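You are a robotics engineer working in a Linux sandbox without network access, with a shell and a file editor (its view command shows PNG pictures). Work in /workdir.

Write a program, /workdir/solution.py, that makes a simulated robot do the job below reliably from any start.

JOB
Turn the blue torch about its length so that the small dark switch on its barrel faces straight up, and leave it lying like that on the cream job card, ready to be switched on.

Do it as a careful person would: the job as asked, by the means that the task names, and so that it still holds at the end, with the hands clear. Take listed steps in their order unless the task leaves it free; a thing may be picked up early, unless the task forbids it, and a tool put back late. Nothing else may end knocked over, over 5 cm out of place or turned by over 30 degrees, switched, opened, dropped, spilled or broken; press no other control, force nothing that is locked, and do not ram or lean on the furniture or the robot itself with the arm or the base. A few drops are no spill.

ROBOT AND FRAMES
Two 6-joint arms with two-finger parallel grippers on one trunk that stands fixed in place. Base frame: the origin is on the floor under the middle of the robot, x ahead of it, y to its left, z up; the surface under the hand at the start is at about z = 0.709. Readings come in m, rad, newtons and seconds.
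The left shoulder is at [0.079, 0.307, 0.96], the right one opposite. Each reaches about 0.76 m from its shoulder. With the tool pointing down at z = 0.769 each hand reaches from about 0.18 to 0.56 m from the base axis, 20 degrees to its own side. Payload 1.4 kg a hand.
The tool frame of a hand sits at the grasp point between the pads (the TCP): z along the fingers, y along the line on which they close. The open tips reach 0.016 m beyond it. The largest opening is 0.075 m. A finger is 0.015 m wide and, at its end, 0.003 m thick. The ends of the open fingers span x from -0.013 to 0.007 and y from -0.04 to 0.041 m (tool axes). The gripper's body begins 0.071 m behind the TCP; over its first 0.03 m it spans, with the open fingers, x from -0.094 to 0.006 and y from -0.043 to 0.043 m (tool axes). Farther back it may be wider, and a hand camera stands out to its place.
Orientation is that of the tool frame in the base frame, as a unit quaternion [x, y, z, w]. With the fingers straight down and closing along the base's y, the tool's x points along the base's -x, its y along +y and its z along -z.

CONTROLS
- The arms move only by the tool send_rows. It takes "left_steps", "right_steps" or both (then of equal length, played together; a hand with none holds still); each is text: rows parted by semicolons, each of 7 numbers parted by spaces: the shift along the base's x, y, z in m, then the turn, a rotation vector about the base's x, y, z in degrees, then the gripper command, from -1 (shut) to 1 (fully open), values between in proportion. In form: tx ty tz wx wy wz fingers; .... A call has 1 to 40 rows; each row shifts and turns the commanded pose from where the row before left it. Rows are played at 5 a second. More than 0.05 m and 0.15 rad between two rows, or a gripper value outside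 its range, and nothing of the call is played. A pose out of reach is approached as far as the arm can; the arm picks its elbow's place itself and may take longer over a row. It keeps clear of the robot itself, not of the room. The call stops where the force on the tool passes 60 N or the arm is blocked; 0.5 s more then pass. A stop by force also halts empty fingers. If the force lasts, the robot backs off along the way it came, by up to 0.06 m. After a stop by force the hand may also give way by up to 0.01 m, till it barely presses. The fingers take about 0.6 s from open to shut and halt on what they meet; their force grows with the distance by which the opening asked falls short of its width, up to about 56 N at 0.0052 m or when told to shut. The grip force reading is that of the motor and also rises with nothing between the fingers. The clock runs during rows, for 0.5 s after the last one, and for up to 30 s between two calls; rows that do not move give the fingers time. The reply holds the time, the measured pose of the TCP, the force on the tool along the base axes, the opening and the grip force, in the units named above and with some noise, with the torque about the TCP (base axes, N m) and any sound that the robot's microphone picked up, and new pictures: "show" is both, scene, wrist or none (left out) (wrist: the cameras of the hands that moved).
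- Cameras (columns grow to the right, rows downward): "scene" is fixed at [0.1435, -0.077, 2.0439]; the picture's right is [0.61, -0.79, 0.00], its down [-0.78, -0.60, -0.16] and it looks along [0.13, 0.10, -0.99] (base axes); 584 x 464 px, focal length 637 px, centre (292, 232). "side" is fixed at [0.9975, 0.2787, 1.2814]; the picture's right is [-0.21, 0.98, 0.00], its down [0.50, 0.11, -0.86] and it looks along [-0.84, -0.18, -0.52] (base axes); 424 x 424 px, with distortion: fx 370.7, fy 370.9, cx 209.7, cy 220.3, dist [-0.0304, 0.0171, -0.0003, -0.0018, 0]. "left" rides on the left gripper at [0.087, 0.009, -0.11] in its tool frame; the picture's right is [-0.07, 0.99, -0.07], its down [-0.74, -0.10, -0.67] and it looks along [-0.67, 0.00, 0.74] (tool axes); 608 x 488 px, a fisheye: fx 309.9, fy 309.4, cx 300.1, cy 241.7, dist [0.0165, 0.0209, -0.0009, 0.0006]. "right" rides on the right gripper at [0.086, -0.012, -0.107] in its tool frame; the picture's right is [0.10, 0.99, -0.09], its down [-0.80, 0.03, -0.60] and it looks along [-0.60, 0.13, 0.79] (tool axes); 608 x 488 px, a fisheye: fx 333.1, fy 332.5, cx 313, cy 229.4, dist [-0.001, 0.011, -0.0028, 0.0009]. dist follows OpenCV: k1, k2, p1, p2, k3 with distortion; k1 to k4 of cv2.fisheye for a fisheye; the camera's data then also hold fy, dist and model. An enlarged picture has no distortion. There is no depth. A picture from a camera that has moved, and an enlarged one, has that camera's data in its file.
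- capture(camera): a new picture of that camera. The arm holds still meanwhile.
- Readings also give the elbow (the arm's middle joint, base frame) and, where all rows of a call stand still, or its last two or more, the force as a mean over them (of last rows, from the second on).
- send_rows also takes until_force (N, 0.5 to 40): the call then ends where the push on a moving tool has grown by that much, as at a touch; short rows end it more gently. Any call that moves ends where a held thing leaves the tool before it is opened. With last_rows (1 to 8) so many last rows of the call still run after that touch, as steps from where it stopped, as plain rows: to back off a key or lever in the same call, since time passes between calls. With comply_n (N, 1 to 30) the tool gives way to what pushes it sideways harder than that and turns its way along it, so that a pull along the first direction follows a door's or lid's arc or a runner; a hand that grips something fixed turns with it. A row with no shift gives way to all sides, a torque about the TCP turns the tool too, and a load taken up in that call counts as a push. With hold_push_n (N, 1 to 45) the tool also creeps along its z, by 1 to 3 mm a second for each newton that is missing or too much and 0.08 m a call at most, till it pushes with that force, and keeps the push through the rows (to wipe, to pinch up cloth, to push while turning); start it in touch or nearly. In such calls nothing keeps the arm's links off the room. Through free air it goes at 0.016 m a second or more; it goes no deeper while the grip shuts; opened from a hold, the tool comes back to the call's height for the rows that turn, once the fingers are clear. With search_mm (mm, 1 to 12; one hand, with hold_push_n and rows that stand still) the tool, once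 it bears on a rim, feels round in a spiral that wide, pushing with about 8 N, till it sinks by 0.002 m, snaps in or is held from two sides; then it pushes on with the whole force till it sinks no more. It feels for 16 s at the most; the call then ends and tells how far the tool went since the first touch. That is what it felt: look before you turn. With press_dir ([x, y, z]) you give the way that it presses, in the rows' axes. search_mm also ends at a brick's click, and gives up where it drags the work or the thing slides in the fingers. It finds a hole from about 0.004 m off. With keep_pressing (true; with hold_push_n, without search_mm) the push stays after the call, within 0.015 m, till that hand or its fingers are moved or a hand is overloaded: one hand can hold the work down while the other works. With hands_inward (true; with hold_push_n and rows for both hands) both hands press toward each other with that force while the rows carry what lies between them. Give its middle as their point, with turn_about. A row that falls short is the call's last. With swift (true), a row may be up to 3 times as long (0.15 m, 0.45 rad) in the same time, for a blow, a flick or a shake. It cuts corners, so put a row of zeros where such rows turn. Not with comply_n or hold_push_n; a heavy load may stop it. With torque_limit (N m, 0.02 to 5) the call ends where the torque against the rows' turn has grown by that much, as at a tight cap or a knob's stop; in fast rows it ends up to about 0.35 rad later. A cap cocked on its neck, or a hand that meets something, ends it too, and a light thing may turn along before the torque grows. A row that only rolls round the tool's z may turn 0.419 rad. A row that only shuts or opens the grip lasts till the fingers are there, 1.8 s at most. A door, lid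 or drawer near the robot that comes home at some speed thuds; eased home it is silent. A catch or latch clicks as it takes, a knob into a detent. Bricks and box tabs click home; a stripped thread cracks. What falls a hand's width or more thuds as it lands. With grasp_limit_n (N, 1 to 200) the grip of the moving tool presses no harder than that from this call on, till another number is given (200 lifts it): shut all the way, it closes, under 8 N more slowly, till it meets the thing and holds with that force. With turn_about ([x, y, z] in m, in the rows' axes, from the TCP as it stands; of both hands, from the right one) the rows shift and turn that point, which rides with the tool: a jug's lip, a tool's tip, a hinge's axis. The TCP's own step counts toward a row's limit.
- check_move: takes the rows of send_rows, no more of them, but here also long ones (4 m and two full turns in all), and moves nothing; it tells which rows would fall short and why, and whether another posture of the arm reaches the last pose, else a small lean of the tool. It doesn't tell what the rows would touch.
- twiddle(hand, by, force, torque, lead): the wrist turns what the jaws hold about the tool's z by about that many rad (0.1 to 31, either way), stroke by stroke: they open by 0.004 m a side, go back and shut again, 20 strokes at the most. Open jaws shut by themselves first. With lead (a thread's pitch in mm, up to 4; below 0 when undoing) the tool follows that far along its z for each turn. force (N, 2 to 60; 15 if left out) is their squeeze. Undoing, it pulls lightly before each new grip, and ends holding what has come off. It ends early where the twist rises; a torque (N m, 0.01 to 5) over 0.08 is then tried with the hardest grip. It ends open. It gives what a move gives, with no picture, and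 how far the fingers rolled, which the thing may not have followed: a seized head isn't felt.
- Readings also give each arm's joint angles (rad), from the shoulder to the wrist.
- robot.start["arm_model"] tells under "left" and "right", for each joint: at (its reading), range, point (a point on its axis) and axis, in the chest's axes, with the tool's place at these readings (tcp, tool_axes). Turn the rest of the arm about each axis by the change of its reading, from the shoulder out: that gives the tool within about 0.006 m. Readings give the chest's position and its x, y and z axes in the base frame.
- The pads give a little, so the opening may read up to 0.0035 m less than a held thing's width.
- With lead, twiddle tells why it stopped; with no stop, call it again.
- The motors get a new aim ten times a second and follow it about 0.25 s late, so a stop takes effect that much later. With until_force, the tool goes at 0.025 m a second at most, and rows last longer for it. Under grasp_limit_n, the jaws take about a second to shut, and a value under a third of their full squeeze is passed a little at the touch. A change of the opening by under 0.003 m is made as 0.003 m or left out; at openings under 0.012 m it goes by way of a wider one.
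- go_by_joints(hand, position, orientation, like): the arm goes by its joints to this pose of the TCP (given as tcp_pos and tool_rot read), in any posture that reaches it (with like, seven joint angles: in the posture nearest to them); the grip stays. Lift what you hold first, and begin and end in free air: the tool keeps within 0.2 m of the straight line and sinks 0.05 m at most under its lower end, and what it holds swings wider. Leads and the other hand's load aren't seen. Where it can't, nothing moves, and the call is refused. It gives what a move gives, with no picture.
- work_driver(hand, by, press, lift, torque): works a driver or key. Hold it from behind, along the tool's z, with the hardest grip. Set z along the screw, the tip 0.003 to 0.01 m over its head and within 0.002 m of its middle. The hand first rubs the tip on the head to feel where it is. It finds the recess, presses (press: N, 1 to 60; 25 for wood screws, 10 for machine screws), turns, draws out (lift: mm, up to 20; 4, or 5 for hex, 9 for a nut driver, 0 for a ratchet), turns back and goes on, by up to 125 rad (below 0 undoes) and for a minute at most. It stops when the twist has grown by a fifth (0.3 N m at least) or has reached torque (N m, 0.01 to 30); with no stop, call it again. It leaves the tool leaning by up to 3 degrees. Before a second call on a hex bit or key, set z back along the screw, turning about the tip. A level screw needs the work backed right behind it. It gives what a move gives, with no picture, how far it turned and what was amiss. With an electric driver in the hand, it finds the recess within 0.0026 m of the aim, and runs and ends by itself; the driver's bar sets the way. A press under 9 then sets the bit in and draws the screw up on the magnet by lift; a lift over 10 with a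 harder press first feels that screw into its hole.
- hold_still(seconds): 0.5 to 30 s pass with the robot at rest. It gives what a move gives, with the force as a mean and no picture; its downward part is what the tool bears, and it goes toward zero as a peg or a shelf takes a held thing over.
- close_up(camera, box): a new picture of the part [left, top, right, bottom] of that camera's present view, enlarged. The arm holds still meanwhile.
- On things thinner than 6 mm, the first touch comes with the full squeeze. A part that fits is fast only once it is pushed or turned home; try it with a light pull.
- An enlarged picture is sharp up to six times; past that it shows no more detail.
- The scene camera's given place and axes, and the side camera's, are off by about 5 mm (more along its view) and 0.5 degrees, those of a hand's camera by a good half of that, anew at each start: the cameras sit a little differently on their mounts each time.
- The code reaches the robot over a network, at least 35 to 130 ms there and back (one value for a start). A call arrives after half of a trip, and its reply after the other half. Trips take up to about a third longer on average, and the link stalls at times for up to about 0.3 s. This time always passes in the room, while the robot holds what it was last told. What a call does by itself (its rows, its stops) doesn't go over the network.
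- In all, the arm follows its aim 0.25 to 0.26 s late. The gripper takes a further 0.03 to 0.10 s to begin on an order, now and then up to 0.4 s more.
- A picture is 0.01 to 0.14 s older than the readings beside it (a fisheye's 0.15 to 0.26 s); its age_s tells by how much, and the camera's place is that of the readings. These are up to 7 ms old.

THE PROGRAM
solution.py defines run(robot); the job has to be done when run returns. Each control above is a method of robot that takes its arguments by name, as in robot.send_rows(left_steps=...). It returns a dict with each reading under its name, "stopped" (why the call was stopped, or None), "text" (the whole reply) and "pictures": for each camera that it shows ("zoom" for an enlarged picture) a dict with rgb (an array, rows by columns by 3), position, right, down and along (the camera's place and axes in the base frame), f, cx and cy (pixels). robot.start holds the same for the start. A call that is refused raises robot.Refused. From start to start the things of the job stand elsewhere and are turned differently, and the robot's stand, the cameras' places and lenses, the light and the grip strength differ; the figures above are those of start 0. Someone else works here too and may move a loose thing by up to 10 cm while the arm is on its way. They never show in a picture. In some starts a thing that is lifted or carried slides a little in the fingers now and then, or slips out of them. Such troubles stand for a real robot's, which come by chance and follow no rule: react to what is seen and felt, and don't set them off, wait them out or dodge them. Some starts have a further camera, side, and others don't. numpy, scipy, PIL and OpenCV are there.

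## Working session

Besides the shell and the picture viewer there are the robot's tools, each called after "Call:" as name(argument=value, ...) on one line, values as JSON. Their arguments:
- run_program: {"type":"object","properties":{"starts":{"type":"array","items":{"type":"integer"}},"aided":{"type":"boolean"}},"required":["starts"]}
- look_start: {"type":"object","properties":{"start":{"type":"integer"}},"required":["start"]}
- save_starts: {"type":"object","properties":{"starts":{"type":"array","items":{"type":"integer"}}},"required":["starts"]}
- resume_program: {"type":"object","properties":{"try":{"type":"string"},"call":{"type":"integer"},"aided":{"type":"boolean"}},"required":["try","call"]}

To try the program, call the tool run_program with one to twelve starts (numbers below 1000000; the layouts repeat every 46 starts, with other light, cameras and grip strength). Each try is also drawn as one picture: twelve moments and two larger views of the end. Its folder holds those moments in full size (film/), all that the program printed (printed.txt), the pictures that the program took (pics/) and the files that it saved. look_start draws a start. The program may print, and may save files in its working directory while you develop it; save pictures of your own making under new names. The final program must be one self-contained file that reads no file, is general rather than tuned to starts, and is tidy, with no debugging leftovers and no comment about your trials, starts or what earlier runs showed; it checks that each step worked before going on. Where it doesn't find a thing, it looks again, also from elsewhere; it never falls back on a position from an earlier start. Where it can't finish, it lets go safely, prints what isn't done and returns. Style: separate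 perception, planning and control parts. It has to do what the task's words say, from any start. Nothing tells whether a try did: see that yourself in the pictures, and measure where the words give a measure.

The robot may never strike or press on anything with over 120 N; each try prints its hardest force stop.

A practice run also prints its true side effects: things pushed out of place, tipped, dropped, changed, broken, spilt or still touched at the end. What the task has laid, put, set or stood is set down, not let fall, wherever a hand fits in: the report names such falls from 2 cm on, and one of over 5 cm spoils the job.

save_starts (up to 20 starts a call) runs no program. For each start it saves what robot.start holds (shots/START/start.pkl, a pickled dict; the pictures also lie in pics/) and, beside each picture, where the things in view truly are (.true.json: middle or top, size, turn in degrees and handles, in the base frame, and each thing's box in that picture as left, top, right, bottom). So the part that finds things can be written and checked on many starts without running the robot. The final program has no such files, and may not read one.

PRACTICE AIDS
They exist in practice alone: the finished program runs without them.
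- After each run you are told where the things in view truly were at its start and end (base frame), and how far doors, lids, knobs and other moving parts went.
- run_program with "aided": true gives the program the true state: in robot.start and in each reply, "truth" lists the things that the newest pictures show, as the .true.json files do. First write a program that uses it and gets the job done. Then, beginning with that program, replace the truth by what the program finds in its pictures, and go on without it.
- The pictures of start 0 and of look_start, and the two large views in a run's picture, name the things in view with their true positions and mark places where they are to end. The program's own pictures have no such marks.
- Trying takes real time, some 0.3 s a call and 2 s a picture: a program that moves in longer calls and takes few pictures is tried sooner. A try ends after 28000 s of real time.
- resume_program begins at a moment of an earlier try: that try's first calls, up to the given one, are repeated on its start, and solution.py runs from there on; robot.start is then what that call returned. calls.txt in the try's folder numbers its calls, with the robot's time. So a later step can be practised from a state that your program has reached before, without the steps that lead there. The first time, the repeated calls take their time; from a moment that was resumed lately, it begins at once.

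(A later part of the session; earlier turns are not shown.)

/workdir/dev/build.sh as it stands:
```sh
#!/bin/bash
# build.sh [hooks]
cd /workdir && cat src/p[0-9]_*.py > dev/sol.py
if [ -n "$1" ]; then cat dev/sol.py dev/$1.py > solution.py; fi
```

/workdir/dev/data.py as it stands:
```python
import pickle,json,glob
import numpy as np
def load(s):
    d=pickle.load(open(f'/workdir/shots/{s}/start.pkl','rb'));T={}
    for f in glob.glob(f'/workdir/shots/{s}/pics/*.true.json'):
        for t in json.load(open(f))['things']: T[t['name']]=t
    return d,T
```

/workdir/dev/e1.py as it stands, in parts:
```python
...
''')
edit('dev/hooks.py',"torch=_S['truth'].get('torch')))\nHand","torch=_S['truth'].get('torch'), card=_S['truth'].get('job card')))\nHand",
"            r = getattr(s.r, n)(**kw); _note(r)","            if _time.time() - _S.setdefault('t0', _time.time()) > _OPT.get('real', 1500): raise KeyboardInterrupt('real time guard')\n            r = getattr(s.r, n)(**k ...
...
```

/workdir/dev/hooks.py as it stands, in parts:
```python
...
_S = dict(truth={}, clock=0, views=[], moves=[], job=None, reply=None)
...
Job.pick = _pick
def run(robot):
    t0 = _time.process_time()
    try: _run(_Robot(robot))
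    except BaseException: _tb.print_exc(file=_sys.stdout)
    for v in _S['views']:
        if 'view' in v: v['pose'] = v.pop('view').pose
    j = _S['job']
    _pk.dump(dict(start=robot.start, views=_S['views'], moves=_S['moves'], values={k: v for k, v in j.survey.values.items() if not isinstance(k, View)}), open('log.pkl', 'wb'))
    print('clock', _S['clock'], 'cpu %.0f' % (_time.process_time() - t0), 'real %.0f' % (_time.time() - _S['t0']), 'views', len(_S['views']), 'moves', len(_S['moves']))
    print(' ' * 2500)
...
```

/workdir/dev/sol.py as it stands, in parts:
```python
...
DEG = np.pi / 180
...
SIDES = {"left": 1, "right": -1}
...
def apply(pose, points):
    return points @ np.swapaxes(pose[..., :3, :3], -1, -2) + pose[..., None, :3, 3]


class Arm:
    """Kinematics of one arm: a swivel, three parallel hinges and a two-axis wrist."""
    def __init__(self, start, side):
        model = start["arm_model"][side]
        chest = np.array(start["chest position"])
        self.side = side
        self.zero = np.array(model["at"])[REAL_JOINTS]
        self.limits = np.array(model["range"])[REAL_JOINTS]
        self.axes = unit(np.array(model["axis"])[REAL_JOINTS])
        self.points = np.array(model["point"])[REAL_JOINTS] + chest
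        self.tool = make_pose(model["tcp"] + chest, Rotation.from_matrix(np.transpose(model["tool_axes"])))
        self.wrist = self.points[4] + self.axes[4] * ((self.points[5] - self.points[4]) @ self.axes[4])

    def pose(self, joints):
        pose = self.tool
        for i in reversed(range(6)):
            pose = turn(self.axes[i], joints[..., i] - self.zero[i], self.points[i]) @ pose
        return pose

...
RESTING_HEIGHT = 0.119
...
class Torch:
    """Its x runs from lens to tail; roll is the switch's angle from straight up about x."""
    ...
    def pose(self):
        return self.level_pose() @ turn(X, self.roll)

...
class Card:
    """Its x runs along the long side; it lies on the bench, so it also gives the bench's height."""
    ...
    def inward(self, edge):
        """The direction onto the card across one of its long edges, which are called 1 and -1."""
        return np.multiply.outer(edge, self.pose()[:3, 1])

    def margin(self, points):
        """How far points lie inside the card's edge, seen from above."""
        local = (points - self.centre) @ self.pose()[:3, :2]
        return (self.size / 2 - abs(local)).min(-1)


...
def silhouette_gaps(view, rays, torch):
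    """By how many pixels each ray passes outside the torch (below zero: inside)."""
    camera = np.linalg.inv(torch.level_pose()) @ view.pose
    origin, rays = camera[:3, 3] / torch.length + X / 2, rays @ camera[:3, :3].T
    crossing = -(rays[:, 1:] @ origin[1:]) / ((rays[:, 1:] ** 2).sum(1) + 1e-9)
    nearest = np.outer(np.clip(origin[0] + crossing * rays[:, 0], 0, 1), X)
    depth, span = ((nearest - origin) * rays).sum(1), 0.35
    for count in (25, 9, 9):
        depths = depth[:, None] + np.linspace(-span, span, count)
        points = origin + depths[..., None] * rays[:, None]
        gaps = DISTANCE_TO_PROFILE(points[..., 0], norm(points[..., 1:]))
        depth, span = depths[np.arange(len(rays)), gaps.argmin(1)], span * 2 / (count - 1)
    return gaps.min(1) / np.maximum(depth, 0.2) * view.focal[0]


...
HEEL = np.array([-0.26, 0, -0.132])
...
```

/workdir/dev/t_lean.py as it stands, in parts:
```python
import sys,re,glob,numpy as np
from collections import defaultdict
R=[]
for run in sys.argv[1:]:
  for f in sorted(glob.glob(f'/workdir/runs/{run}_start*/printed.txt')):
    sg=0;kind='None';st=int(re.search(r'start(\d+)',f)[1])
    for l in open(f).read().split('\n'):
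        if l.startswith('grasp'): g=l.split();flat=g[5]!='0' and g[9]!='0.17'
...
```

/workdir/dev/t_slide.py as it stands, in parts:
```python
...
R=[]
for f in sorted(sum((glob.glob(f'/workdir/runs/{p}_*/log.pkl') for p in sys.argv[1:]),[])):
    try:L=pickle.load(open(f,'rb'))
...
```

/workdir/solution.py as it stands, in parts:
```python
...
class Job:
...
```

```bash
cd /workdir && python - <<'E'
import re
t=open('runs/051_start87/printed.txt').read().split('\n')
print('\n'.join(l for l in t if l.startswith(('survey','   left [','   right ['))))
cur=None
for i,l in enumerate(t):
    if l.startswith('grasp'): g=l
    if 'place edge' in l and 'None' not in l: cur=[g[6:40],l.strip()[6:]];gv=[]
    elif cur is not None:
        m=re.search(r'give at (\S+) seen (\S+) true (\S+)',l)
        if m: gv.append('/'.join(m.groups()))
        elif 'drag' in l: cur.append(l.strip())
        elif 'open tilt' in l: cur.append(l.strip())
        elif l.startswith('[') and any('open' in c for c in cur):
            print(' | '.join(cur),'->',l.split('tilt')[-1]);print('     ',' '.join(gv));cur=None
print([l.split()[1]+l.split('effort')[1] for l in t if 'goal' in l and 'effort' in l])
E
```

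```text
survey bench 0.7155 L 0.1695 [0.1458 0.1035] | err card [-1.   1.2 -7.5] size [1.8 1.5] L 0.997
survey bench 0.7188 L 0.1684 [0.1452 0.103 ] | err card [13.1  2.8 -4.2] size [1.2 1. ] L 0.991
   right [ 0.7 -0.4  0.5 -3.1  2.2  1.1] [ 1.1 -0.1 -3.6] [-0.2 -0.1 -0.1]
left pitch 42 lean -18 flip False  | edge 1 way 1 cost 5.5 [ 0.616 -0.04   0.741] yaw -35.6 pitch 2.3 roll 1.2 | drag [2.2 0.6 3.7] F [-0.5, 1.0, 2.4] w 0.0289 tilt 17 | open tilt 0 jump [-0.4  1.2 -0. ] ->  0  sc 0.93
      -3.3/-3.4/9.1 1.9/None/13.0 2.2/None/13.0 3.4/None/14.0 3.8/None/15.0 7.6/None/18.7 7.8/None/18.7 8.0/None/18.7
right pitch 30 lean 18 flip False  | edge -1 way -1 cost 2.2 [ 0.614 -0.094  0.741] yaw 34.8 pitch 2.3 roll -1.0 | drag [ -2.1 -10.6   1.2] F [-7.2, -4.0, 1.7] w 0.0289 tilt 21 | open tilt 36 jump [-0.1  0.2 -0.1] ->  36  sc 0.96
      -3.6/4.9/-10.3 -1.6/7.0/-9.4
left pitch 42 lean -18 flip False  | edge 1 way 1 cost 5.8 [ 0.599 -0.035  0.741] yaw -59.3 pitch 2.3 roll 0.6 | drag [-0.4 -0.2  0.9] F [-8.4, 4.6, 1.9] w 0.0289 tilt 17 | open tilt 0 jump [ 0.   0.7 -0.4] ->  0  sc 0.80
      -1.8/None/21.6 -0.1/None/23.5 0.4/None/23.5 0.4/None/23.5 2.2/None/23.5 5.4/None/23.5 5.5/None/23.5 5.6/None/23.5
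left pitch 46 lean -18 flip False  | edge 1 way 1 cost 6.1 [ 0.63  -0.042  0.741] yaw -31.2 pitch 2.3 roll 0.2 | drag [-1.3 -1.5  0.9] F [-0.9, 1.0, 1.3] w 0.0289 tilt 18 | open tilt 0 jump [-4.3 -0.1 -1.1] ->  0  sc 0.93
      -3.9/0.3/13.0 -0.7/0.9/13.0 -0.3/-3.1/13.0 2.9/0.0/16.7 3.1/0.0/16.7 4.6/0.1/17.7 5.3/0.4/18.7 6.2/0.5/18.7
right pitch 26 lean 18 flip False  | edge -1 way -1 cost 4.8 [ 0.599 -0.081  0.741] yaw 33.0 pitch 2.3 roll -0.4 | drag [  1.1 -11.2   4.2] F [-0.6, -1.8, 4.9] w 0.0289 tilt 20 | open tilt 36 jump [0.  0.  0.1] ->  36  sc 0.98
      -3.9/5.5/-14.9 -3.5/5.7/-13.9 -1.8/7.2/-12.8
right pitch 30 lean -18 flip False | edge -1 way -1 cost 3.7 [ 0.608 -0.084  0.741] yaw 31.0 pitch 2.3 roll -0.0 | drag [-2.7 -9.3  0.6] F [-3.8, -3.3, 0.6] w 0.0289 tilt 18 | open tilt 36 jump [-0.1  0.3  0.1] ->  36  sc 0.91
      -2.8/3.2/-11.5 -0.6/7.5/-9.6
right pitch 42 lean -18 flip False | edge -1 way -1 cost 5.9 [ 0.613 -0.082  0.741] yaw 21.5 pitch 2.3 roll 0.4 | drag [-3.  -7.9  1. ] F [-6.9, -3.3, 1.9] w 0.0289 tilt 18 | open tilt 0 jump [-0.   0.1  0. ] ->  0  sc 0.98
      -1.8/8.6/-9.7 -0.5/9.3/-8.7 0.6/10.6/-7.7
right pitch 50 lean 18 flip False  | edge -1 way -1 cost 7.2 [ 0.618 -0.063  0.741] yaw 27.3 pitch 2.3 roll -0.3 | drag [-0.1  0.9  1.6] F [-5.2, -2.5, 1.8] w 0.0289 tilt 18 | open tilt 36 jump [-0.   0.1  0. ] ->  36  sc 0.85
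      -0.9/1.8/-11.0 0.2/2.2/-10.0 0.2/2.2/-10.0 0.5/2.2/-10.0 3.6/None/-7.5 4.1/None/-7.5 6.6/None/-5.3 7.0/None/-4.1
right pitch 38 lean 0 flip False a | edge -1 way -1 cost 13.8 [ 0.593 -0.083  0.741] yaw 27.5 pitch 2.3 roll 0.1 | drag [-0.7 -0.7  1.7] F [-5.9, -2.7, 1.1] w 0.0300 tilt 18 | open tilt 33 jump [-4.7  2.  -0.7] ->  33  sc 0.73
      -1.6/None/-1.6 -1.0/None/-1.8 0.8/None/0.6 1.2/None/0.6 3.0/None/2.6 5.3/None/5.0 5.4/None/5.0 7.0/None/6.3 8.1/None/7.9
right pitch 38 lean -18 flip False | edge -1 way -1 cost 7.0 [ 0.616 -0.074  0.741] yaw 25.7 pitch 2.3 roll 0.1 | drag [-2.1 -7.5  0.5] F [-6.5, -3.1, -0.1] w 0.0289 tilt 15 | open tilt 0 jump [ 0.2 -0.2  0.1] ->  0  sc 1.00
      -3.9/5.6/-11.8 -3.5/5.9/-11.8 1.3/10.6/-7.1
right pitch 34 lean -18 flip False | edge -1 way -1 cost 7.1 [ 0.613 -0.076  0.741] yaw 20.3 pitch 2.3 roll -0.6 | drag [-3.3 -7.5 -1.9] F [-7.8, -4.0, 0.3] w 0.0289 tilt 19 | open tilt 36 jump [-0.9 -0.3 -0.4] ->  36  sc 0.90
      -0.8/8.3/-10.3 -0.4/8.7/-9.4 0.7/9.6/-9.4
left pitch 46 lean -18 flip False  | edge 1 way 1 cost 5.9 [ 0.634 -0.019  0.741] yaw -51.2 pitch 2.3 roll 0.1 | drag [-2.  -0.3 -0.4] F [-6.0, 5.4, 3.0] w 0.0289 tilt 18 | open tilt 0 jump [1.  0.8 0.2] ->  0  sc 0.79
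      -1.9/-1.1/15.8 1.0/None/18.0 1.4/None/18.9 2.7/None/20.2 3.0/None/20.2 7.0/None/20.2
left pitch 42 lean 18 flip False a | edge 1 way 1 cost 8.9 [ 0.616 -0.026  0.741] yaw -50.1 pitch 2.3 roll -0.3 | drag [1.3 0.5 0.5] F [6.2, -1.7, 1.1] w 0.0289 tilt 18 | open tilt 36 jump [2.1 0.  0.2] ->  36  sc 0.86
      -3.3/None/22.0 -3.2/None/22.0 0.1/None/22.9 2.7/None/24.2 2.5/None/24.2 3.0/None/24.2 3.5/None/24.2 6.3/None/27.4 8.0/None/27.4 8.1/None/27.4
right pitch 30 lean 18 flip False  | edge -1 way -1 cost 6.8 [ 0.609 -0.084  0.741] yaw 21.2 pitch 2.3 roll -0.4 | drag [-3.  -8.1  2.2] F [-8.6, -4.2, 2.3] w 0.0289 tilt 20 | open tilt 36 jump [0.1 0.6 0. ] ->  36  sc 1.00
      -3.5/2.6/-11.9 -3.2/2.7/-11.9 0.6/5.1/-10.6
right pitch 30 lean -18 flip False | edge -1 way -1 cost 7.7 [ 0.595 -0.081  0.741] yaw 20.9 pitch 2.3 roll 0.1 | drag [-5.3 -8.1  0.3] F [-2.9, -2.2, 0.9] w 0.0289 tilt 18 | open tilt 0 jump [ 0.   0.2 -0. ] ->  0  sc 1.00
      -3.9/4.3/-12.4 -0.4/7.4/-10.2
right pitch 38 lean 18 flip False  | edge -1 way -1 cost 7.1 [ 0.604 -0.086  0.741] yaw 18.8 pitch 2.3 roll -0.6 | drag [-4.8 -8.8  1.3] F [0.0, -1.6, 0.4] w 0.0289 tilt 19 | open tilt 36 jump [ 0.1  0.6 -0.1] ->  36  sc 0.88
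      -2.7/5.7/-12.7 -1.0/7.5/-11.4
right pitch 30 lean -18 flip False | edge -1 way -1 cost 7.9 [ 0.605 -0.081  0.741] yaw 18.3 pitch 2.3 roll -0.2 | drag [-1.8 -7.7  0.1] F [8.2, 3.2, -1.8] w 0.0289 tilt 18 | open tilt 36 jump [0.6 0.6 0.7] ->  36  sc 0.92
      -1.1/6.7/-8.4 1.1/11.7/-6.2
['True 0.0', 'True 0.0', 'True 0.0', 'True 0.0', 'False 1.1', 'True 0.0', 'True 0.5', 'True 0.7', 'True 0.0', 'True 0.1', 'True 0.0', 'True 0.0', 'True 0.0', 'True 0.0', 'True 0.0', 'True 0.2', 'True 0.4', 'False 0.9', 'True 0.8', 'True 5.8', 'True 0.0', 'True 0.0', 'True 0.0', 'True 0.0', 'False 0.8']
```

```bash
cd /workdir/dev && cat > t_early.py <<'E'
import glob,pickle,sys,re
from sol import *
np.set_printoptions(precision=1,suppress=True,linewidth=220)
R=[]
for f in sorted(sum((glob.glob(f'/workdir/runs/{p}_*/log.pkl') for p in sys.argv[2:]),[])):
    try:L=pickle.load(open(f,'rb'))
    except Exception: continue
    if 'arm_model' not in L['start']: continue
    arms={s:Arm(L['start'],s) for s in SIDES};M=L['moves']
    for i,m in enumerate(M):
        if 'relax' in m['by'] and 'drag' in M[i-1]['by']:
            j=i-1
            while 'drag' in M[j]['by']: j-=1
            if 'creep' not in M[j]['by'] or not M[j].get('card') or i+5>=len(M): continue
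            def gap(x):
                t,c=x['torch'],x['card'];Ln=t['size'][0]/1.012
                to=Torch(np.array(t['centre']),(t['yaw']+180)*DEG,3*DEG,Ln,0);card=Card(np.array(c['centre']),c['yaw']*DEG,np.array(c['size'][:2]))
                return -card.margin(apply(to.pose(),HEEL[None]*Ln))[0]*1e3,(t['centre'][2]-c['centre'][2]-RESTING_HEIGHT*Ln)*1e3,card,to
            g,h,card,to=gap(m)
            a=arms[m['side']];p0=M[j]['pose'];d=(M[i-1]['pose']-p0)[:3,3]
            inw=card.inward(1)*np.sign(card.inward(1)@d)
            cm=inw@np.subtract(m['card']['centre'],M[j]['card']['centre'])*1e3
            k=i+1
            while k<len(M)-1 and M[k]['torch'] is m['torch']: k+=1
            way=np.sign(np.cross(to.pose()[:3,0],-inw)[2])
            R.append((f.split('/')[3],m['side'][0],g,h,inw@d*1e3,cm,way*(18-m['torch']['tilt']),way*(18-M[k]['torch']['tilt']),np.degrees(np.arcsin(abs(to.pose()[:3,0]@inw)))))
A=np.array([r[2:] for r in R]);ok=abs(A[:,5])<9
print(len(A),ok.mean())
for name,col,B in (('gap',0,[-20,-3,-1,0,1,2,3,5,8,30]),('height',1,[-9,0,1,2,3,4,9]),('card moved',3,[-9,.5,2,4,6,9,40]),('lean',4,[-20,-2.5,-.5,.5,1.5,2.5,3.5,20]),('crossing',6,[0,24,32,40,60])):
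    print(name,' '.join(f'[{lo},{hi}]:{ok[k].sum()}/{k.sum()}(+{(A[k,5]>9).sum()})' for lo,hi in zip(B,B[1:]) for k in [(A[:,col]>lo)&(A[:,col]<=hi)]))
x=A[:,2]-A[:,3];B=[-9,3,5,7,9,11,13,30];print('hand-card',' '.join(f'[{lo},{hi}]:{ok[k].sum()}/{k.sum()} gap{np.percentile(A[k,0],[10,50,90])}' for lo,hi in zip(B,B[1:]) for k in [(x>lo)&(x<=hi)] if k.any()))
for r in R:
    if re.search(sys.argv[1],r[0]): print(r[0],r[1],np.array(r[2:]))
pickle.dump(R,open('early.pkl','wb'))
E
python t_early.py 051_start87 030 031 032 033 034 035 036 037 051
```

```text
235 0.0851063829787234
gap [-20,-3]:0/1(+1) [-3,-1]:0/0(+0) [-1,0]:0/0(+0) [0,1]:0/0(+0) [1,2]:0/1(+0) [2,3]:0/5(+5) [3,5]:9/106(+79) [5,8]:11/97(+61) [8,30]:0/25(+18)
height [-9,0]:0/0(+0) [0,1]:0/0(+0) [1,2]:0/0(+0) [2,3]:0/7(+4) [3,4]:9/76(+51) [4,9]:11/151(+108)
card moved [-9,0.5]:0/27(+25) [0.5,2]:5/47(+31) [2,4]:12/73(+45) [4,6]:1/37(+27) [6,9]:2/32(+22) [9,40]:0/19(+14)
lean [-20,-2.5]:0/7(+0) [-2.5,-0.5]:0/19(+0) [-0.5,0.5]:4/52(+30) [0.5,1.5]:12/81(+66) [1.5,2.5]:4/47(+40) [2.5,3.5]:0/16(+15) [3.5,20]:0/13(+13)
crossing [0,24]:0/9(+8) [24,32]:2/19(+13) [32,40]:1/25(+14) [40,60]:17/182(+129)
hand-card [-9,3]:0/3 gap[ 6.6 13.7 13.7] [3,5]:0/18 gap[ 4.9  8.5 12.8] [5,7]:0/21 gap[3.7 5.5 8.5] [7,9]:3/52 gap[3.8 4.9 6.1] [9,11]:8/73 gap[4.  4.9 6.4] [11,13]:3/36 gap[3.2 5.1 6. ] [13,30]:6/32 gap[3.4 5.4 7.5]
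051_start87 l [ 4.8  5.  18.8  9.8  2.  18.  30. ]
051_start87 r [ 4.8  4.  10.6  3.   3.  18.  43.9]
051_start87 l [ 4.8  4.  21.3  6.3  1.  18.  40.9]
051_start87 l [ 2.8  3.  22.7  9.8  0.  18.  21. ]
051_start87 r [ 6.2  6.  10.1  5.5  2.  18.  45.9]
051_start87 r [ 4.9  4.  10.9  2.2 -0.  18.  44.9]
051_start87 r [  4.    4.   14.2   6.6  -0.  -18.   36.9]
051_start87 r [ 5.6  4.  21.8 16.4 -0.  18.  49.9]
051_start87 r [13.6  6.  21.2 17.3 -0.  15.  43.9]
051_start87 r [  6.2   4.   13.6   6.7  -3.  -18.   44.9]
051_start87 r [ 4.9  4.  13.4  5.3  1.  18.  44.9]
051_start87 l [ 4.3  4.  19.7  9.5  0.  18.  29. ]
051_start87 l [ 10.7   4.   20.5   6.3   0.  -18.   26. ]
051_start87 r [ 4.4  4.  13.3  1.3  3.  18.  43.9]
051_start87 r [  4.7   4.   11.9   2.2  -0.  -18.   43.9]
051_start87 r [ 4.9  4.  12.3  5.4  1.  18.  45.9]
051_start87 r [ 4.7  4.  13.6  6.2 -0.  18.  43.9]
```

```bash
cd /workdir/dev && python - <<'E'
s=open('t_early.py').read()
s=s.replace(" or i+5>=len(M): continue",": continue").replace("M=L['moves']\n","M=L['moves'];M=M+[dict(by=[],torch=L['views'][-1]['truth'].get('torch'))]\n")
s+='''
from collections import defaultdict
D=defaultdict(list)
for r,o in zip(R,ok): D[r[0]].append(o)
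print(' '.join(f"{k.replace('_start','/')}:{sum(v)}/{len(v)}" for k,v in D.items()))
'''
open('t_early.py','w').write(s)
E
python t_early.py xxx 030 031 032 033 034 035 036 037 051; for r in 038 041 045; do for d in ../runs/${r}_*; do echo -n "$(basename $d | sed s/.*start//):$(grep -c '' $d/calls.txt) "; done; echo; done
```

```text
269 0.19330855018587362
gap [-20,-3]:0/1(+1) [-3,-1]:0/0(+0) [-1,0]:0/0(+0) [0,1]:0/0(+0) [1,2]:0/1(+0) [2,3]:1/7(+5) [3,5]:27/124(+79) [5,8]:24/111(+61) [8,30]:0/25(+18)
height [-9,0]:0/0(+0) [0,1]:0/0(+0) [1,2]:0/0(+0) [2,3]:1/8(+4) [3,4]:26/94(+51) [4,9]:25/166(+108)
card moved [-9,0.5]:0/27(+25) [0.5,2]:15/57(+31) [2,4]:26/88(+45) [4,6]:7/44(+27) [6,9]:3/33(+22) [9,40]:1/20(+14)
lean [-20,-2.5]:0/7(+0) [-2.5,-0.5]:0/20(+0) [-0.5,0.5]:8/57(+30) [0.5,1.5]:30/99(+66) [1.5,2.5]:13/56(+40) [2.5,3.5]:1/17(+15) [3.5,20]:0/13(+13)
crossing [0,24]:2/12(+8) [24,32]:2/19(+13) [32,40]:3/28(+14) [40,60]:45/210(+129)
hand-card [-9,3]:0/3 gap[ 6.6 13.7 13.7] [3,5]:0/18 gap[ 4.9  8.5 12.8] [5,7]:1/23 gap[3.6 5.5 8.1] [7,9]:11/60 gap[3.7 4.9 6. ] [9,11]:20/86 gap[3.9 4.8 6.3] [11,13]:7/40 gap[3.3 5.1 6. ] [13,30]:13/39 gap[3.7 5.4 7.5]
030/33:0/11 030/46:1/2 030/59:1/2 030/60:1/9 030/68:1/4 030/69:1/1 030/76:1/1 030/79:1/6 030/81:1/1 031/21:0/8 031/33:1/7 031/34:1/8 031/60:0/12 031/68:1/7 031/72:1/7 033/21:2/21 033/33:0/6 033/34:3/20 033/60:7/16 034/21:1/5 034/33:0/5 034/34:2/6 035/106:1/7 035/47:1/1 035/48:1/1 035/51:2/4 035/53:1/24 035/62:1/1 035/71:1/2 036/4:1/2 036/47:1/1 036/48:1/1 036/6:1/1 036/62:1/1 036/66:1/10 036/71:1/4 037/125:1/1 037/49:1/5 037/55:1/1 037/57:1/3 037/63:1/1 037/67:1/1 037/80:1/7 051/130:1/2 051/176:1/1 051/64300:1/5 051/87:0/17
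36:123 37:125 38:281 39:215 40:182 41:267 42:284 43:113 44:167 45:193 
103:184 2327:120 460026:207 46025:281 4638:237 50:1176 58:517 84:445 85:245 87:336 92042:200 9205:184 
168054:194 170156:233 352338:148 423605:131 500836:125 617121:249 64300:1251 671951:115 741566:171 791140:122 796743:129 884929:171 
```

```bash
cd /workdir/dev && python - <<'E'
h=open('hooks.py').read()
h=h.replace("def run(robot):\n    t0","""_chock0 = Job.chock
def _chock(s, placement, *a):
    _S['inward'] = s.card.inward(placement.edge); return _chock0(s, placement, *a)
Job.chock = _chock
_missing0 = Job.missing
def _missing(s):
    if not _S.get('fakedrift') and _missing0(s) is None:
        _S['fakedrift'] = True; s.history.card_drift[:2] = 0.047 * _S['inward'][:2]; print('FAKE drift')
    o = _missing0(s); print('missing', o); return o
Job.missing = _missing
def run(robot):
    t0""")
open('fakedrift.py','w').write(h)
E
./build.sh fakedrift; python -c "import ast;ast.parse(open('/workdir/solution.py').read())"
```

```text
(no output)
```

Call:
run_program(starts=[47,62,176], aided=true)

```text
start 47: the program ran to its end; ended at 979 s after 729 calls; force stops 0; side effects: none; picture: runs/052_start47/film.png
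truly, at the start (base frame, m): torch middle [0.372, 0.022, 0.71], turned 176.0 degrees; job card middle [0.426, -0.134, 0.691], turned -175.0 degrees; shaft blank middle [0.559, -0.232, 0.857], turned 170.0 degrees; shaft blank middle [0.56, -0.265, 0.851], turned -17.0 degrees; shaft blank middle [0.559, -0.295, 0.851], turned -17.0 degrees; shaft blank middle [0.566, -0.274, 0.857], turned -14.0 degrees; shaft blank middle [0.57, -0.271, 0.865], turned -9.0 degrees; shaft blank middle [0.565, -0.314, 0.851], turned -19.0 degrees; shaft blank middle [0.572, -0.3, 0.858], turned -16.0 degrees; shaft blank middle [0.578, -0.262, 0.862], turned -8.0 degrees; shaft blank middle [0.588, -0.274, 0.857], turned -11.0 degrees; shaft blank middle [0.58, -0.33, 0.851], turned -24.0 degrees; shaft blank middle [0.6, -0.234, 0.863], turned 175.0 degrees; shaft blank middle [0.602, -0.266, 0.855], turned -17.0 degrees; shaft blank middle [0.604, -0.287, 0.857], turned -12.0 degrees; shaft blank middle [0.607, -0.303, 0.857], turned -20.0 degrees
truly, at the end (base frame, m): torch middle [0.431, -0.046, 0.711], turned 163.0 degrees; job card middle [0.433, -0.085, 0.691], turned -178.0 degrees; shaft blank middle [0.559, -0.295, 0.851], turned -17.0 degrees; shaft blank middle [0.565, -0.314, 0.851], turned -19.0 degrees; shaft blank middle [0.572, -0.3, 0.858], turned -16.0 degrees; shaft blank middle [0.56, -0.265, 0.851], turned -17.0 degrees; shaft blank middle [0.566, -0.274, 0.857], turned -14.0 degrees; shaft blank middle [0.57, -0.271, 0.865], turned -9.0 degrees; shaft blank middle [0.58, -0.33, 0.851], turned -24.0 degrees; driving dog middle [0.447, -0.345, 0.696], turned -150.0 degrees; shaft blank middle [0.559, -0.232, 0.857], turned 170.0 degrees; steel shaft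 stand middle [0.465, 0.449, 0.709], turned -165.0 degrees; shaft blank middle [0.578, -0.262, 0.862], turned -8.0 degrees; shaft blank middle [0.588, -0.274, 0.857], turned -11.0 degrees; shaft blank middle [0.604, -0.322, 0.851], turned -22.0 degrees; shaft blank middle [0.607, -0.303, 0.857], turned -20.0 degrees
truly, parts that move: dog thumb screw turns from 0 (shut) to 810 (open) degrees: 0 at the start, 0 to 0 on the way, 0 at the end; dog screw stem slides from 0 (shut) to 3 (open) mm: -0 at the start, -0 to -0 on the way, -0 at the end; yellow gauge case lid turns from 0 (shut) to 110 (open) degrees: -0 at the start, -0 to -0 on the way, -0 at the end

start 62: the program ran to its end; ended at 1190 s after 850 calls; force stops 0; side effects: none; picture: runs/052_start62/film.png
truly, at the start (base frame, m): torch middle [0.367, 0.035, 0.769], turned -178.0 degrees; job card middle [0.249, -0.136, 0.718], turned 28.0 degrees; shaft blank middle [0.595, -0.25, 0.897], turned -179.0 degrees; driving dog middle [0.432, -0.362, 0.724], turned 151.0 degrees; shaft blank middle [0.61, -0.321, 0.891], turned -14.0 degrees; dog thumb screw middle [0.464, -0.38, 0.724], turned to 0.0 degrees (shut 0.0, open 810.0); shaft blank middle [0.638, -0.29, 0.886], turned -12.0 degrees; shaft blank middle [0.638, -0.322, 0.884], turned -14.0 degrees; shaft blank middle [0.642, -0.34, 0.884], turned -13.0 degrees; shaft blank middle [0.648, -0.316, 0.891], turned -17.0 degrees; shaft blank middle [0.364, 0.084, 0.726], turned -88.0 degrees; shaft blank middle [0.664, -0.341, 0.884], turned -11.0 degrees; dark green tray middle [0.381, 0.136, 0.732], turned -178.0 degrees; shaft blank middle [0.427, -0.52, 0.722], turned -177.0 degrees; ground shaft middle [0.672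, -0.351, 0.845], turned 179.0 degrees; ground shaft middle [0.671, -0.373, 0.845], turned 179.0 degrees
truly, at the end (base frame, m): torch middle [0.267, -0.117, 0.74], turned 166.0 degrees; job card middle [0.249, -0.136, 0.718], turned 29.0 degrees; driving dog middle [0.432, -0.362, 0.724], turned 151.0 degrees; dog thumb screw middle [0.464, -0.38, 0.724], turned to 0.0 degrees (shut 0.0, open 810.0); shaft blank middle [0.427, -0.52, 0.722], turned -177.0 degrees; red parts bin middle [0.52, 0.333, 0.744], turned -169.0 degrees; dark green tray middle [0.381, 0.136, 0.732], turned -178.0 degrees; shaft blank middle [0.364, 0.084, 0.726], turned -88.0 degrees; shaft blank middle [0.614, -0.208, 0.884], turned 86.0 degrees; feed handwheel middle [0.143, -0.746, 0.813], turned to 0.0 degrees (shut -720.0, open 720.0); infeed lever middle [0.279, -0.806, 0.918], turned to 0.0 degrees (shut 0.0, open 50.0); ground shaft middle [0.671, -0.396, 0.845], turned 179.0 degrees; ground shaft middle [0.671, -0.373, 0.845], turned 179.0 degrees; ground shaft middle [0.671, -0.419, 0.845], turned 179.0 degrees; ground shaft middle [0.672, -0.351, 0.845], turned 179.0 degrees; feed rate knob middle [0.204, -0.819, 0.914], turned to 0.0 degrees (shut 0.0, open 180.0)
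truly, parts that move: dog thumb screw turns from 0 (shut) to 810 (open) degrees: 0 at the start, 0 to 0 on the way, 0 at the end; yellow gauge case lid turns from 0 (shut) to 110 (open) degrees: -0 at the start, -0 to -0 on the way, -0 at the end; feed handwheel turns from -720 (shut) to 720 (open) degrees: 0 at the start, 0 to 0 on the way, 0 at the end; infeed lever turns from 0 (shut) to 50 (open) degrees: 0 at the start, 0 to 0 on the way, 0 at the end; feed rate knob turns from 0 (shut) to 180 (open) degrees: 0 at the start, 0 to 0 on the way, 0 at the end; dog screw stem slides from 0 (shut) to 3 (open) mm: -0 at the start, -0 to -0 on the way, -0 at the end

start 176: the program ran to its end; ended at 2190 s after 1747 calls; force stops 0; side effects: torch is still touched; picture: runs/052_start176/film.png
truly, at the start (base frame, m): torch middle [0.342, 0.143, 0.704], turned -171.0 degrees; job card middle [0.435, 0.024, 0.683], turned -116.0 degrees; dark green tray middle [0.349, 0.218, 0.697], turned -173.0 degrees; shaft blank middle [0.337, 0.167, 0.69], turned -83.0 degrees; shaft blank middle [0.539, -0.178, 0.841], turned -174.0 degrees; shaft blank middle [0.589, -0.156, 0.854], turned -171.0 degrees; shaft blank middle [0.612, -0.221, 0.848], turned -6.0 degrees; shaft blank middle [0.635, -0.188, 0.842], turned -4.0 degrees; dog thumb screw middle [0.448, -0.304, 0.688], turned to 0.0 degrees (shut 0.0, open 810.0); driving dog middle [0.418, -0.321, 0.688], turned -151.0 degrees; red parts bin middle [0.461, 0.428, 0.707], turned -152.0 degrees; shaft blank middle [0.647, -0.212, 0.848], turned -9.0 degrees; shaft blank middle [0.645, -0.235, 0.841], turned -5.0 degrees; yellow gauge case lid middle [0.644, 0.084, 0.709], turned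 to -0.0 degrees (shut 0.0, open 110.0); shaft blank middle [0.666, -0.233, 0.841], turned -3.0 degrees; steel shaft stand middle [0.358, 0.51, 0.701], turned -162.0 degrees
truly, at the end (base frame, m): torch middle [0.426, 0.009, 0.703], turned 12.0 degrees; job card middle [0.41, 0.032, 0.683], turned -125.0 degrees; shaft blank middle [0.337, 0.168, 0.69], turned -83.0 degrees; dark green tray middle [0.349, 0.219, 0.697], turned -173.0 degrees; yellow gauge case lid middle [0.644, 0.084, 0.709], turned to -0.0 degrees (shut 0.0, open 110.0); yellow gauge case middle [0.643, 0.085, 0.694], turned -153.0 degrees; shaft blank middle [0.6, -0.114, 0.841], turned 93.0 degrees; shaft blank middle [0.539, -0.178, 0.841], turned -174.0 degrees; shaft blank middle [0.589, -0.156, 0.854], turned -171.0 degrees; shaft blank middle [0.635, -0.12, 0.841], turned 95.0 degrees; shaft blank middle [0.633, -0.127, 0.847], turned 94.0 degrees; shaft blank middle [0.676, -0.1, 0.841], turned 95.0 degrees; dog thumb screw middle [0.448, -0.304, 0.688], turned to 0.0 degrees (shut 0.0, open 810.0); shaft blank middle [0.635, -0.188, 0.842], turned -4.0 degrees; driving dog middle [0.418, -0.321, 0.688], turned -151.0 degrees; shaft blank middle [0.612, -0.221, 0.848], turned -6.0 degrees
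truly, parts that move: dog thumb screw turns from 0 (shut) to 810 (open) degrees: 0 at the start, 0 to 0 on the way, 0 at the end; yellow gauge case lid turns from 0 (shut) to 110 (open) degrees: -0 at the start, -0 to -0 on the way, -0 at the end; comparator plunger slides from 0 (shut) to 11 (open) mm: -0 at the start, -0 to -0 on the way, -0 at the end; comparator lever turns from 0 (shut) to 50 (open) degrees: -0 at the start, -0 to -0 on the way, -0 at the end; feed handwheel turns from -720 (shut) to 720 (open) degrees: 0 at the start, 0 to 0 on the way, 0 at the end; infeed lever turns from 0 (shut) to 50 (open) degrees: 0 at the start, 0 to 0 on the way, 0 at the end; second dwell knob turns from 0 (shut) to 180 (open) degrees: 0 at the start, 0 to 0 on the way, 0 at the end; table speed knob turns from 0 (shut) to 180 (open) degrees: 0 at the start, 0 to 0 on the way, 0 at the end
```

```bash
cd /workdir && cp dev/solution_045.py solution.py && cd dev && python summ.py 052; for s in 47 62 176; do echo == $s; grep -E "goal|FAKE|end drift|missing|place edge" ../runs/052_start$s/printed.txt | cut -c1-70 | head -30; done
```

```text
47 r22:rest-89 r22/-18:rest-53 r18/-18:rest-20 r18/-18:(2>2) ~ r18:rest-18 r18:(2>-18) <slip> r18/-18:(3>13) r18/-18:(-4>-18) r18:(3>-18) r18:(7>18) r18/18:(3>2) => ('scene', '5.8', '16') DONE
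62 r2:rest20 r-10/18:(2>3) ~ r-10/-18:rest20 r2:rest20 r-2:rest20 r-2:rest20 r-2:rest20 r-2:rest21 r-2:rest20 r-2:rest20 r-6:rest20 r2:rest20 r2:rest20 r2:rest20 r2:rest20 r-2:rest21 ~ r-10/18:rest-18 => ('right', '-17.7', '36') ['Not done: the switch does not face straight up.']
176 l22:rest-54 l38/-18:rest-19 l30/-18:(1>18) l34/18:(-1>-18) ~ l34/-18:(15>15) ~ l34/18:(13>18) ~ l34/18:(14>15) l38/18:(-2>-18) l42/-18:(2>18) l42/18:(0>18) l46/18:(0>-18) l46/-18:(1>18) l46/18:(0>18) l46/18:(1>18) l46/18:(-1>-18) l-18/-18:(0>-18) l-14:(2>-18) l-18:(2>-18) l-18:(3>-18) l-18:(3>-18) l-18:(3>-18) l-14:rest20 l-14:(3>-18) l-18:(3>-18) => ('left', '8.5', '14') []
== 47
  place edge None way 0 cost 50.2 [ 0.42  -0.131  0.706] yaw -17.3 pit
  place edge None way 0 cost 38.2 [ 0.418 -0.131  0.706] yaw -19.1 pit
  place edge None way 0 cost 26.2 [ 0.418 -0.132  0.706] yaw -19.2 pit
  place edge 1 way 1 cost 2.9 [ 0.423 -0.108  0.706] yaw -38.0 pitch 2
FAKE drift
missing the card has been pushed out of its place
      goal True drift [  3.6 -46.9] -0.3 crowd 0.0000 effort 0.0
  place edge None way 0 cost 26.2 [ 0.423 -0.132  0.706] yaw -29.4 pit
      goal True drift [  1.9 -46.2] 0.6 crowd 0.0000 effort 0.0
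      goal True drift [  5.4 -37.3] -1.0 crowd 0.0000 effort 0.0
      goal True drift [  3.9 -29.7] -1.0 crowd 0.0000 effort 0.0
      goal True drift [  2.5 -22.9] -0.7 crowd 0.0000 effort 0.0
      goal True drift [  1.4 -13.4] -0.5 crowd 0.0000 effort 0.0
  place edge 1 way 1 cost 12.1 [ 0.423 -0.071  0.706] yaw -38.6 pitch 
      goal False drift [ -6.1 -13. ] -1.0 crowd 0.0066 effort 0.8
  place edge -1 way -1 cost 2.2 [ 0.418 -0.127  0.706] yaw 47.6 pitch 
missing the switch does not face straight up
      goal True drift [ -8.3 -15.1] -0.6 crowd 0.0000 effort 0.0
      goal True drift [ -1.1 -12.4] 0.3 crowd 0.0000 effort 0.0
  place edge -1 way -1 cost 2.6 [ 0.427 -0.119  0.706] yaw 48.6 pitch 
missing the switch does not face straight up
      goal True drift [10.4  1.3] 1.7 crowd 0.0000 effort 0.0
  place edge -1 way -1 cost 3.1 [ 0.435 -0.112  0.706] yaw 49.4 pitch 
      goal True drift [9.3 4.6] 0.5 crowd 0.0000 effort 0.0
  place edge -1 way -1 cost 11.7 [ 0.436 -0.109  0.706] yaw 48.4 pitch
      goal True drift [ 6.4 13.1] -2.1 crowd 0.0000 effort 0.0
      goal True drift [5.3 9.6] -2.9 crowd 0.0000 effort 0.0
  place edge 1 way 1 cost 12.5 [ 0.429 -0.044  0.706] yaw -18.0 pitch 
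  place edge 1 way 1 cost 4.6 [ 0.429 -0.043  0.706] yaw -17.8 pitch 2
missing None
== 62
  place edge None way 0 cost 27.6 [ 0.256 -0.124  0.735] yaw 63.6 pitc
  place edge -1 way -1 cost 3.5 [ 0.269 -0.146  0.736] yaw 71.8 pitch 
FAKE drift
missing the card has been pushed out of its place
      goal False drift [-22.9  41.1] 0.1 crowd 0.0037 effort 1.0
  place edge None way 0 cost 26.3 [ 0.245 -0.137  0.735] yaw 61.3 pitc
  place edge None way 0 cost 26.2 [ 0.244 -0.137  0.735] yaw 61.7 pitc
      goal True drift [-22.3  40.9] 0.0 crowd 0.0000 effort 0.0
  place edge None way 0 cost 26.2 [ 0.245 -0.137  0.735] yaw 62.1 pitc
missing the switch does not face straight up
      goal True drift [-21.5  42.2] -0.0 crowd 0.0030 effort 0.0
  place edge None way 0 cost 26.8 [ 0.244 -0.137  0.735] yaw 62.6 pitc
      goal True drift [-22.  41.] 0.1 crowd 0.0046 effort 0.0
  place edge None way 0 cost 26.9 [ 0.244 -0.138  0.735] yaw 61.9 pitc
      goal True drift [-22.5  41. ] 0.2 crowd 0.0036 effort 0.0
  place edge None way 0 cost 26.9 [ 0.244 -0.137  0.735] yaw 61.2 pitc
      goal True drift [-22.1  40.6] 0.2 crowd 0.0027 effort 0.0
  place edge None way 0 cost 27.1 [ 0.245 -0.138  0.735] yaw 59.9 pitc
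missing the switch does not face straight up
      goal True drift [-21.7  40.6] 0.3 crowd 0.0022 effort 0.0
  place edge None way 0 cost 27.4 [ 0.244 -0.138  0.735] yaw 59.0 pitc
      goal True drift [-21.9  40.2] 0.6 crowd 0.0000 effort 0.0
  place edge None way 0 cost 27.5 [ 0.245 -0.138  0.735] yaw 67.7 pitc
      goal True drift [-21.4  39.9] 0.5 crowd 0.0031 effort 0.0
  place edge None way 0 cost 26.9 [ 0.246 -0.139  0.735] yaw 65.5 pitc
      goal True drift [-21.5  39.5] 0.7 crowd 0.0013 effort 0.0
  place edge None way 0 cost 26.8 [ 0.246 -0.139  0.735] yaw 64.4 pitc
missing the switch does not face straight up
      goal True drift [-20.6  40.2] 0.5 crowd 0.0000 effort 0.0
  place edge None way 0 cost 26.4 [ 0.246 -0.139  0.735] yaw 64.6 pitc
== 176
  place edge None way 0 cost 38.3 [0.431 0.02  0.696] yaw 36.6 pitch 3
  place edge None way 0 cost 26.5 [0.424 0.014 0.696] yaw 26.5 pitch 3
  place edge 1 way 1 cost 3.8 [0.417 0.031 0.696] yaw 21.1 pitch 2.3 r
  place edge 1 way 1 cost 4.0 [0.419 0.03  0.696] yaw 22.7 pitch 2.3 r
missing the switch does not face straight up
  place edge 1 way 1 cost 5.2 [0.423 0.027 0.696] yaw 25.6 pitch 2.3 r
  place edge 1 way 1 cost 12.8 [0.421 0.027 0.696] yaw 25.1 pitch 2.3 
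  place edge 1 way 1 cost 13.3 [0.424 0.029 0.696] yaw 25.3 pitch 2.3 
      goal True drift [12.3 -6.3] 4.2 crowd 0.0000 effort 1.1
  place edge 1 way 1 cost 14.5 [0.426 0.024 0.696] yaw 25.3 pitch 2.3 
      goal True drift [14.4 -8.3] 4.7 crowd 0.0000 effort 0.0
  place edge 1 way 1 cost 6.6 [0.429 0.022 0.696] yaw 25.9 pitch 2.3 r
missing the switch does not face straight up
      goal True drift [19.1 -9.2] 7.8 crowd 0.0000 effort 0.0
  place edge 1 way 1 cost 7.3 [0.431 0.031 0.696] yaw 30.0 pitch 2.3 r
      goal True drift [18.3 -9.9] 8.7 crowd 0.0000 effort 0.0
  place edge 1 way 1 cost 7.7 [0.43  0.02  0.696] yaw 29.5 pitch 2.3 r
      goal True drift [ 22.2 -10.5] 10.8 crowd 0.0000 effort 0.4
  place edge 1 way 1 cost 8.2 [0.431 0.022 0.696] yaw 30.9 pitch 2.3 r
      goal True drift [ 22.8 -10.2] 11.3 crowd 0.0000 effort 0.0
  place edge 1 way 1 cost 9.7 [0.438 0.028 0.696] yaw 34.0 pitch 2.3 r
missing the switch does not face straight up
      goal True drift [ 22.3 -10.1] 12.1 crowd 0.0000 effort 0.2
  place edge 1 way 1 cost 9.4 [0.436 0.032 0.696] yaw 33.1 pitch 2.3 r
      goal True drift [22.5 -8.2] 13.1 crowd 0.0000 effort 0.3
  place edge 1 way 1 cost 9.2 [0.432 0.036 0.696] yaw 33.4 pitch 2.3 r
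      goal True drift [21.7 -4.4] 13.9 crowd 0.0000 effort 0.2
  place edge 1 way 1 cost 9.7 [0.431 0.026 0.696] yaw 34.5 pitch 2.3 r
      goal False drift [20.7 -1.8] 16.4 crowd 0.0000 effort 1.4
  place edge -1 way -1 cost -0.2 [0.478 0.014 0.696] yaw 123.1 pitch 2
```

```bash
cd /workdir && md5sum solution.py && python - <<'E'
import re,glob
# hold changes: measured roll against the true one
for f in sorted(glob.glob('runs/03[5-7]_*/printed.txt')+glob.glob('runs/05[12]_*/printed.txt')):
    t=open(f).read().split('\n')
    for i,l in enumerate(t):
        if l.startswith('grasp'): g=' '.join(l.split()[1:6:2])
        if l.startswith('      hold') and not l.startswith('      hold [0. 0. 0.]'):
            v=[x for x in t[i-4:i] if x.startswith('[')]
            m=v and re.search(r'(v\d+).*roll (\S+).*tilt (\d+) (.*)',v[-1])
            if m: print(f.split('/')[1].replace('_start','/'),g,m[1],'roll',m[2],'true',20-int(m[3]),m[4].strip(),re.sub(r' +',' ',l.strip()[5:]))
E
cd dev; python summ.py 030 031 032 033 034 035 036 037 044 051 052 | python -c "
import sys,re
from collections import Counter
C=Counter()
for l in sys.stdin:
    for m in re.finditer(r'[lr](-?\d+)(/-?18)?H?:\((-?\d*)>(-?\d+)\)',l):
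        ok=abs(int(m[4]))<9;k='lean grasp' if m[2] else 'upright grasp';C[k,ok]+=1
        if m[2]: C['pitch',int(m[1])//10*10,ok]+=1
print(sorted(C.items(),key=str))"; python -c "
from data import load
print(load(38)[1]['job card'])"
```

```text
e5086b079da047d29cc6e4b2cd0775a7  solution.py
036/4 right 14 18 v22 roll -3.6 true 1 sc 0.77 [ 0. -0.8 5.2] aside 0.3 turn [3.3 2.8 0.1]
036/66 right 26 0 v43 roll -40.4 true -16 sc 0.88 [-0.9 -0.4 -0.5] aside -0.5 turn [22.1 -0.2 -0.2]
051/130 left 30 -18 v24 roll -3.2 true -16 sc 0.86 [0.9 1.9 0.5] aside 0.3 turn [-15.7 -0.4 -0.5]
051/87 right 30 -18 v51 roll 20.0 true 15 sc 0.94 [-1.9 11.1 8.6] aside 0.7 turn [-37.7 -1.5 -1.9]
051/87 right 30 18 v77 roll -12.3 true -22 sc 0.76 [ -0.4 -13.4 13.7] aside 1.0 turn [30.2 -0.4 2.6]
051/87 right 30 18 v232 roll 2.0 true 2 sc 0.86 [ 0.6 -4. 4.2] aside 0.7 turn [-2.3 1.9 0.6]
052/176 left 34 -18 v38 roll -14.0 true 2 sc 0.89 [ 2.1 -0.8 -0.6] aside 0.6 turn [14.5 -0.3 0. ]
052/176 left 34 18 v45 roll 2.2 true 15 sc 0.92 [ 0.5 -2.3 -0.6] aside 0.7 turn [15. -0.8 0.3]
052/176 left 34 18 v53 roll 2.6 true 18 sc 0.92 [-0.3 -2.9 -0.6] aside 0.6 turn [15.2 -1. 0.3]
052/47 right 18 0 v35 roll 2.8 true 4 sc 0.93 [-0.1 -0.8 -0.6] aside 0.5 turn [15.3 -0.7 0.4]
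052/62 right -10 -18 v41 roll 40.0 true 1 sc 0.79 [-0. 4.6 -0.3] aside 0.5 turn [-23. -1.9 1.1]
052/62 right -10 18 v129 roll 18.9 true 20 sc 0.80 [ 0.2 -1.5 1.4] aside 0.3 turn [-0.4 -3.3 -0.8]
[]
{'name': 'job card', 'centre': [0.435, 0.024, 0.683], 'size': [0.137, 0.097, 0.0], 'yaw': -116.0, 'tilt': 0, 'foot_top_z': [0.682, 0.683], 'box': [115, 140, 214, 224]}Traceback (most recent call last):
  File "/workdir/dev/summ.py", line 7, in <module>
    elif 'place edge' in l: kind=l.split()[2];s=int(l.split()[4])
                                                ~~~^^^^^^^^^^^^^^
ValueError: invalid literal for int() with base 10: '27.4'
```

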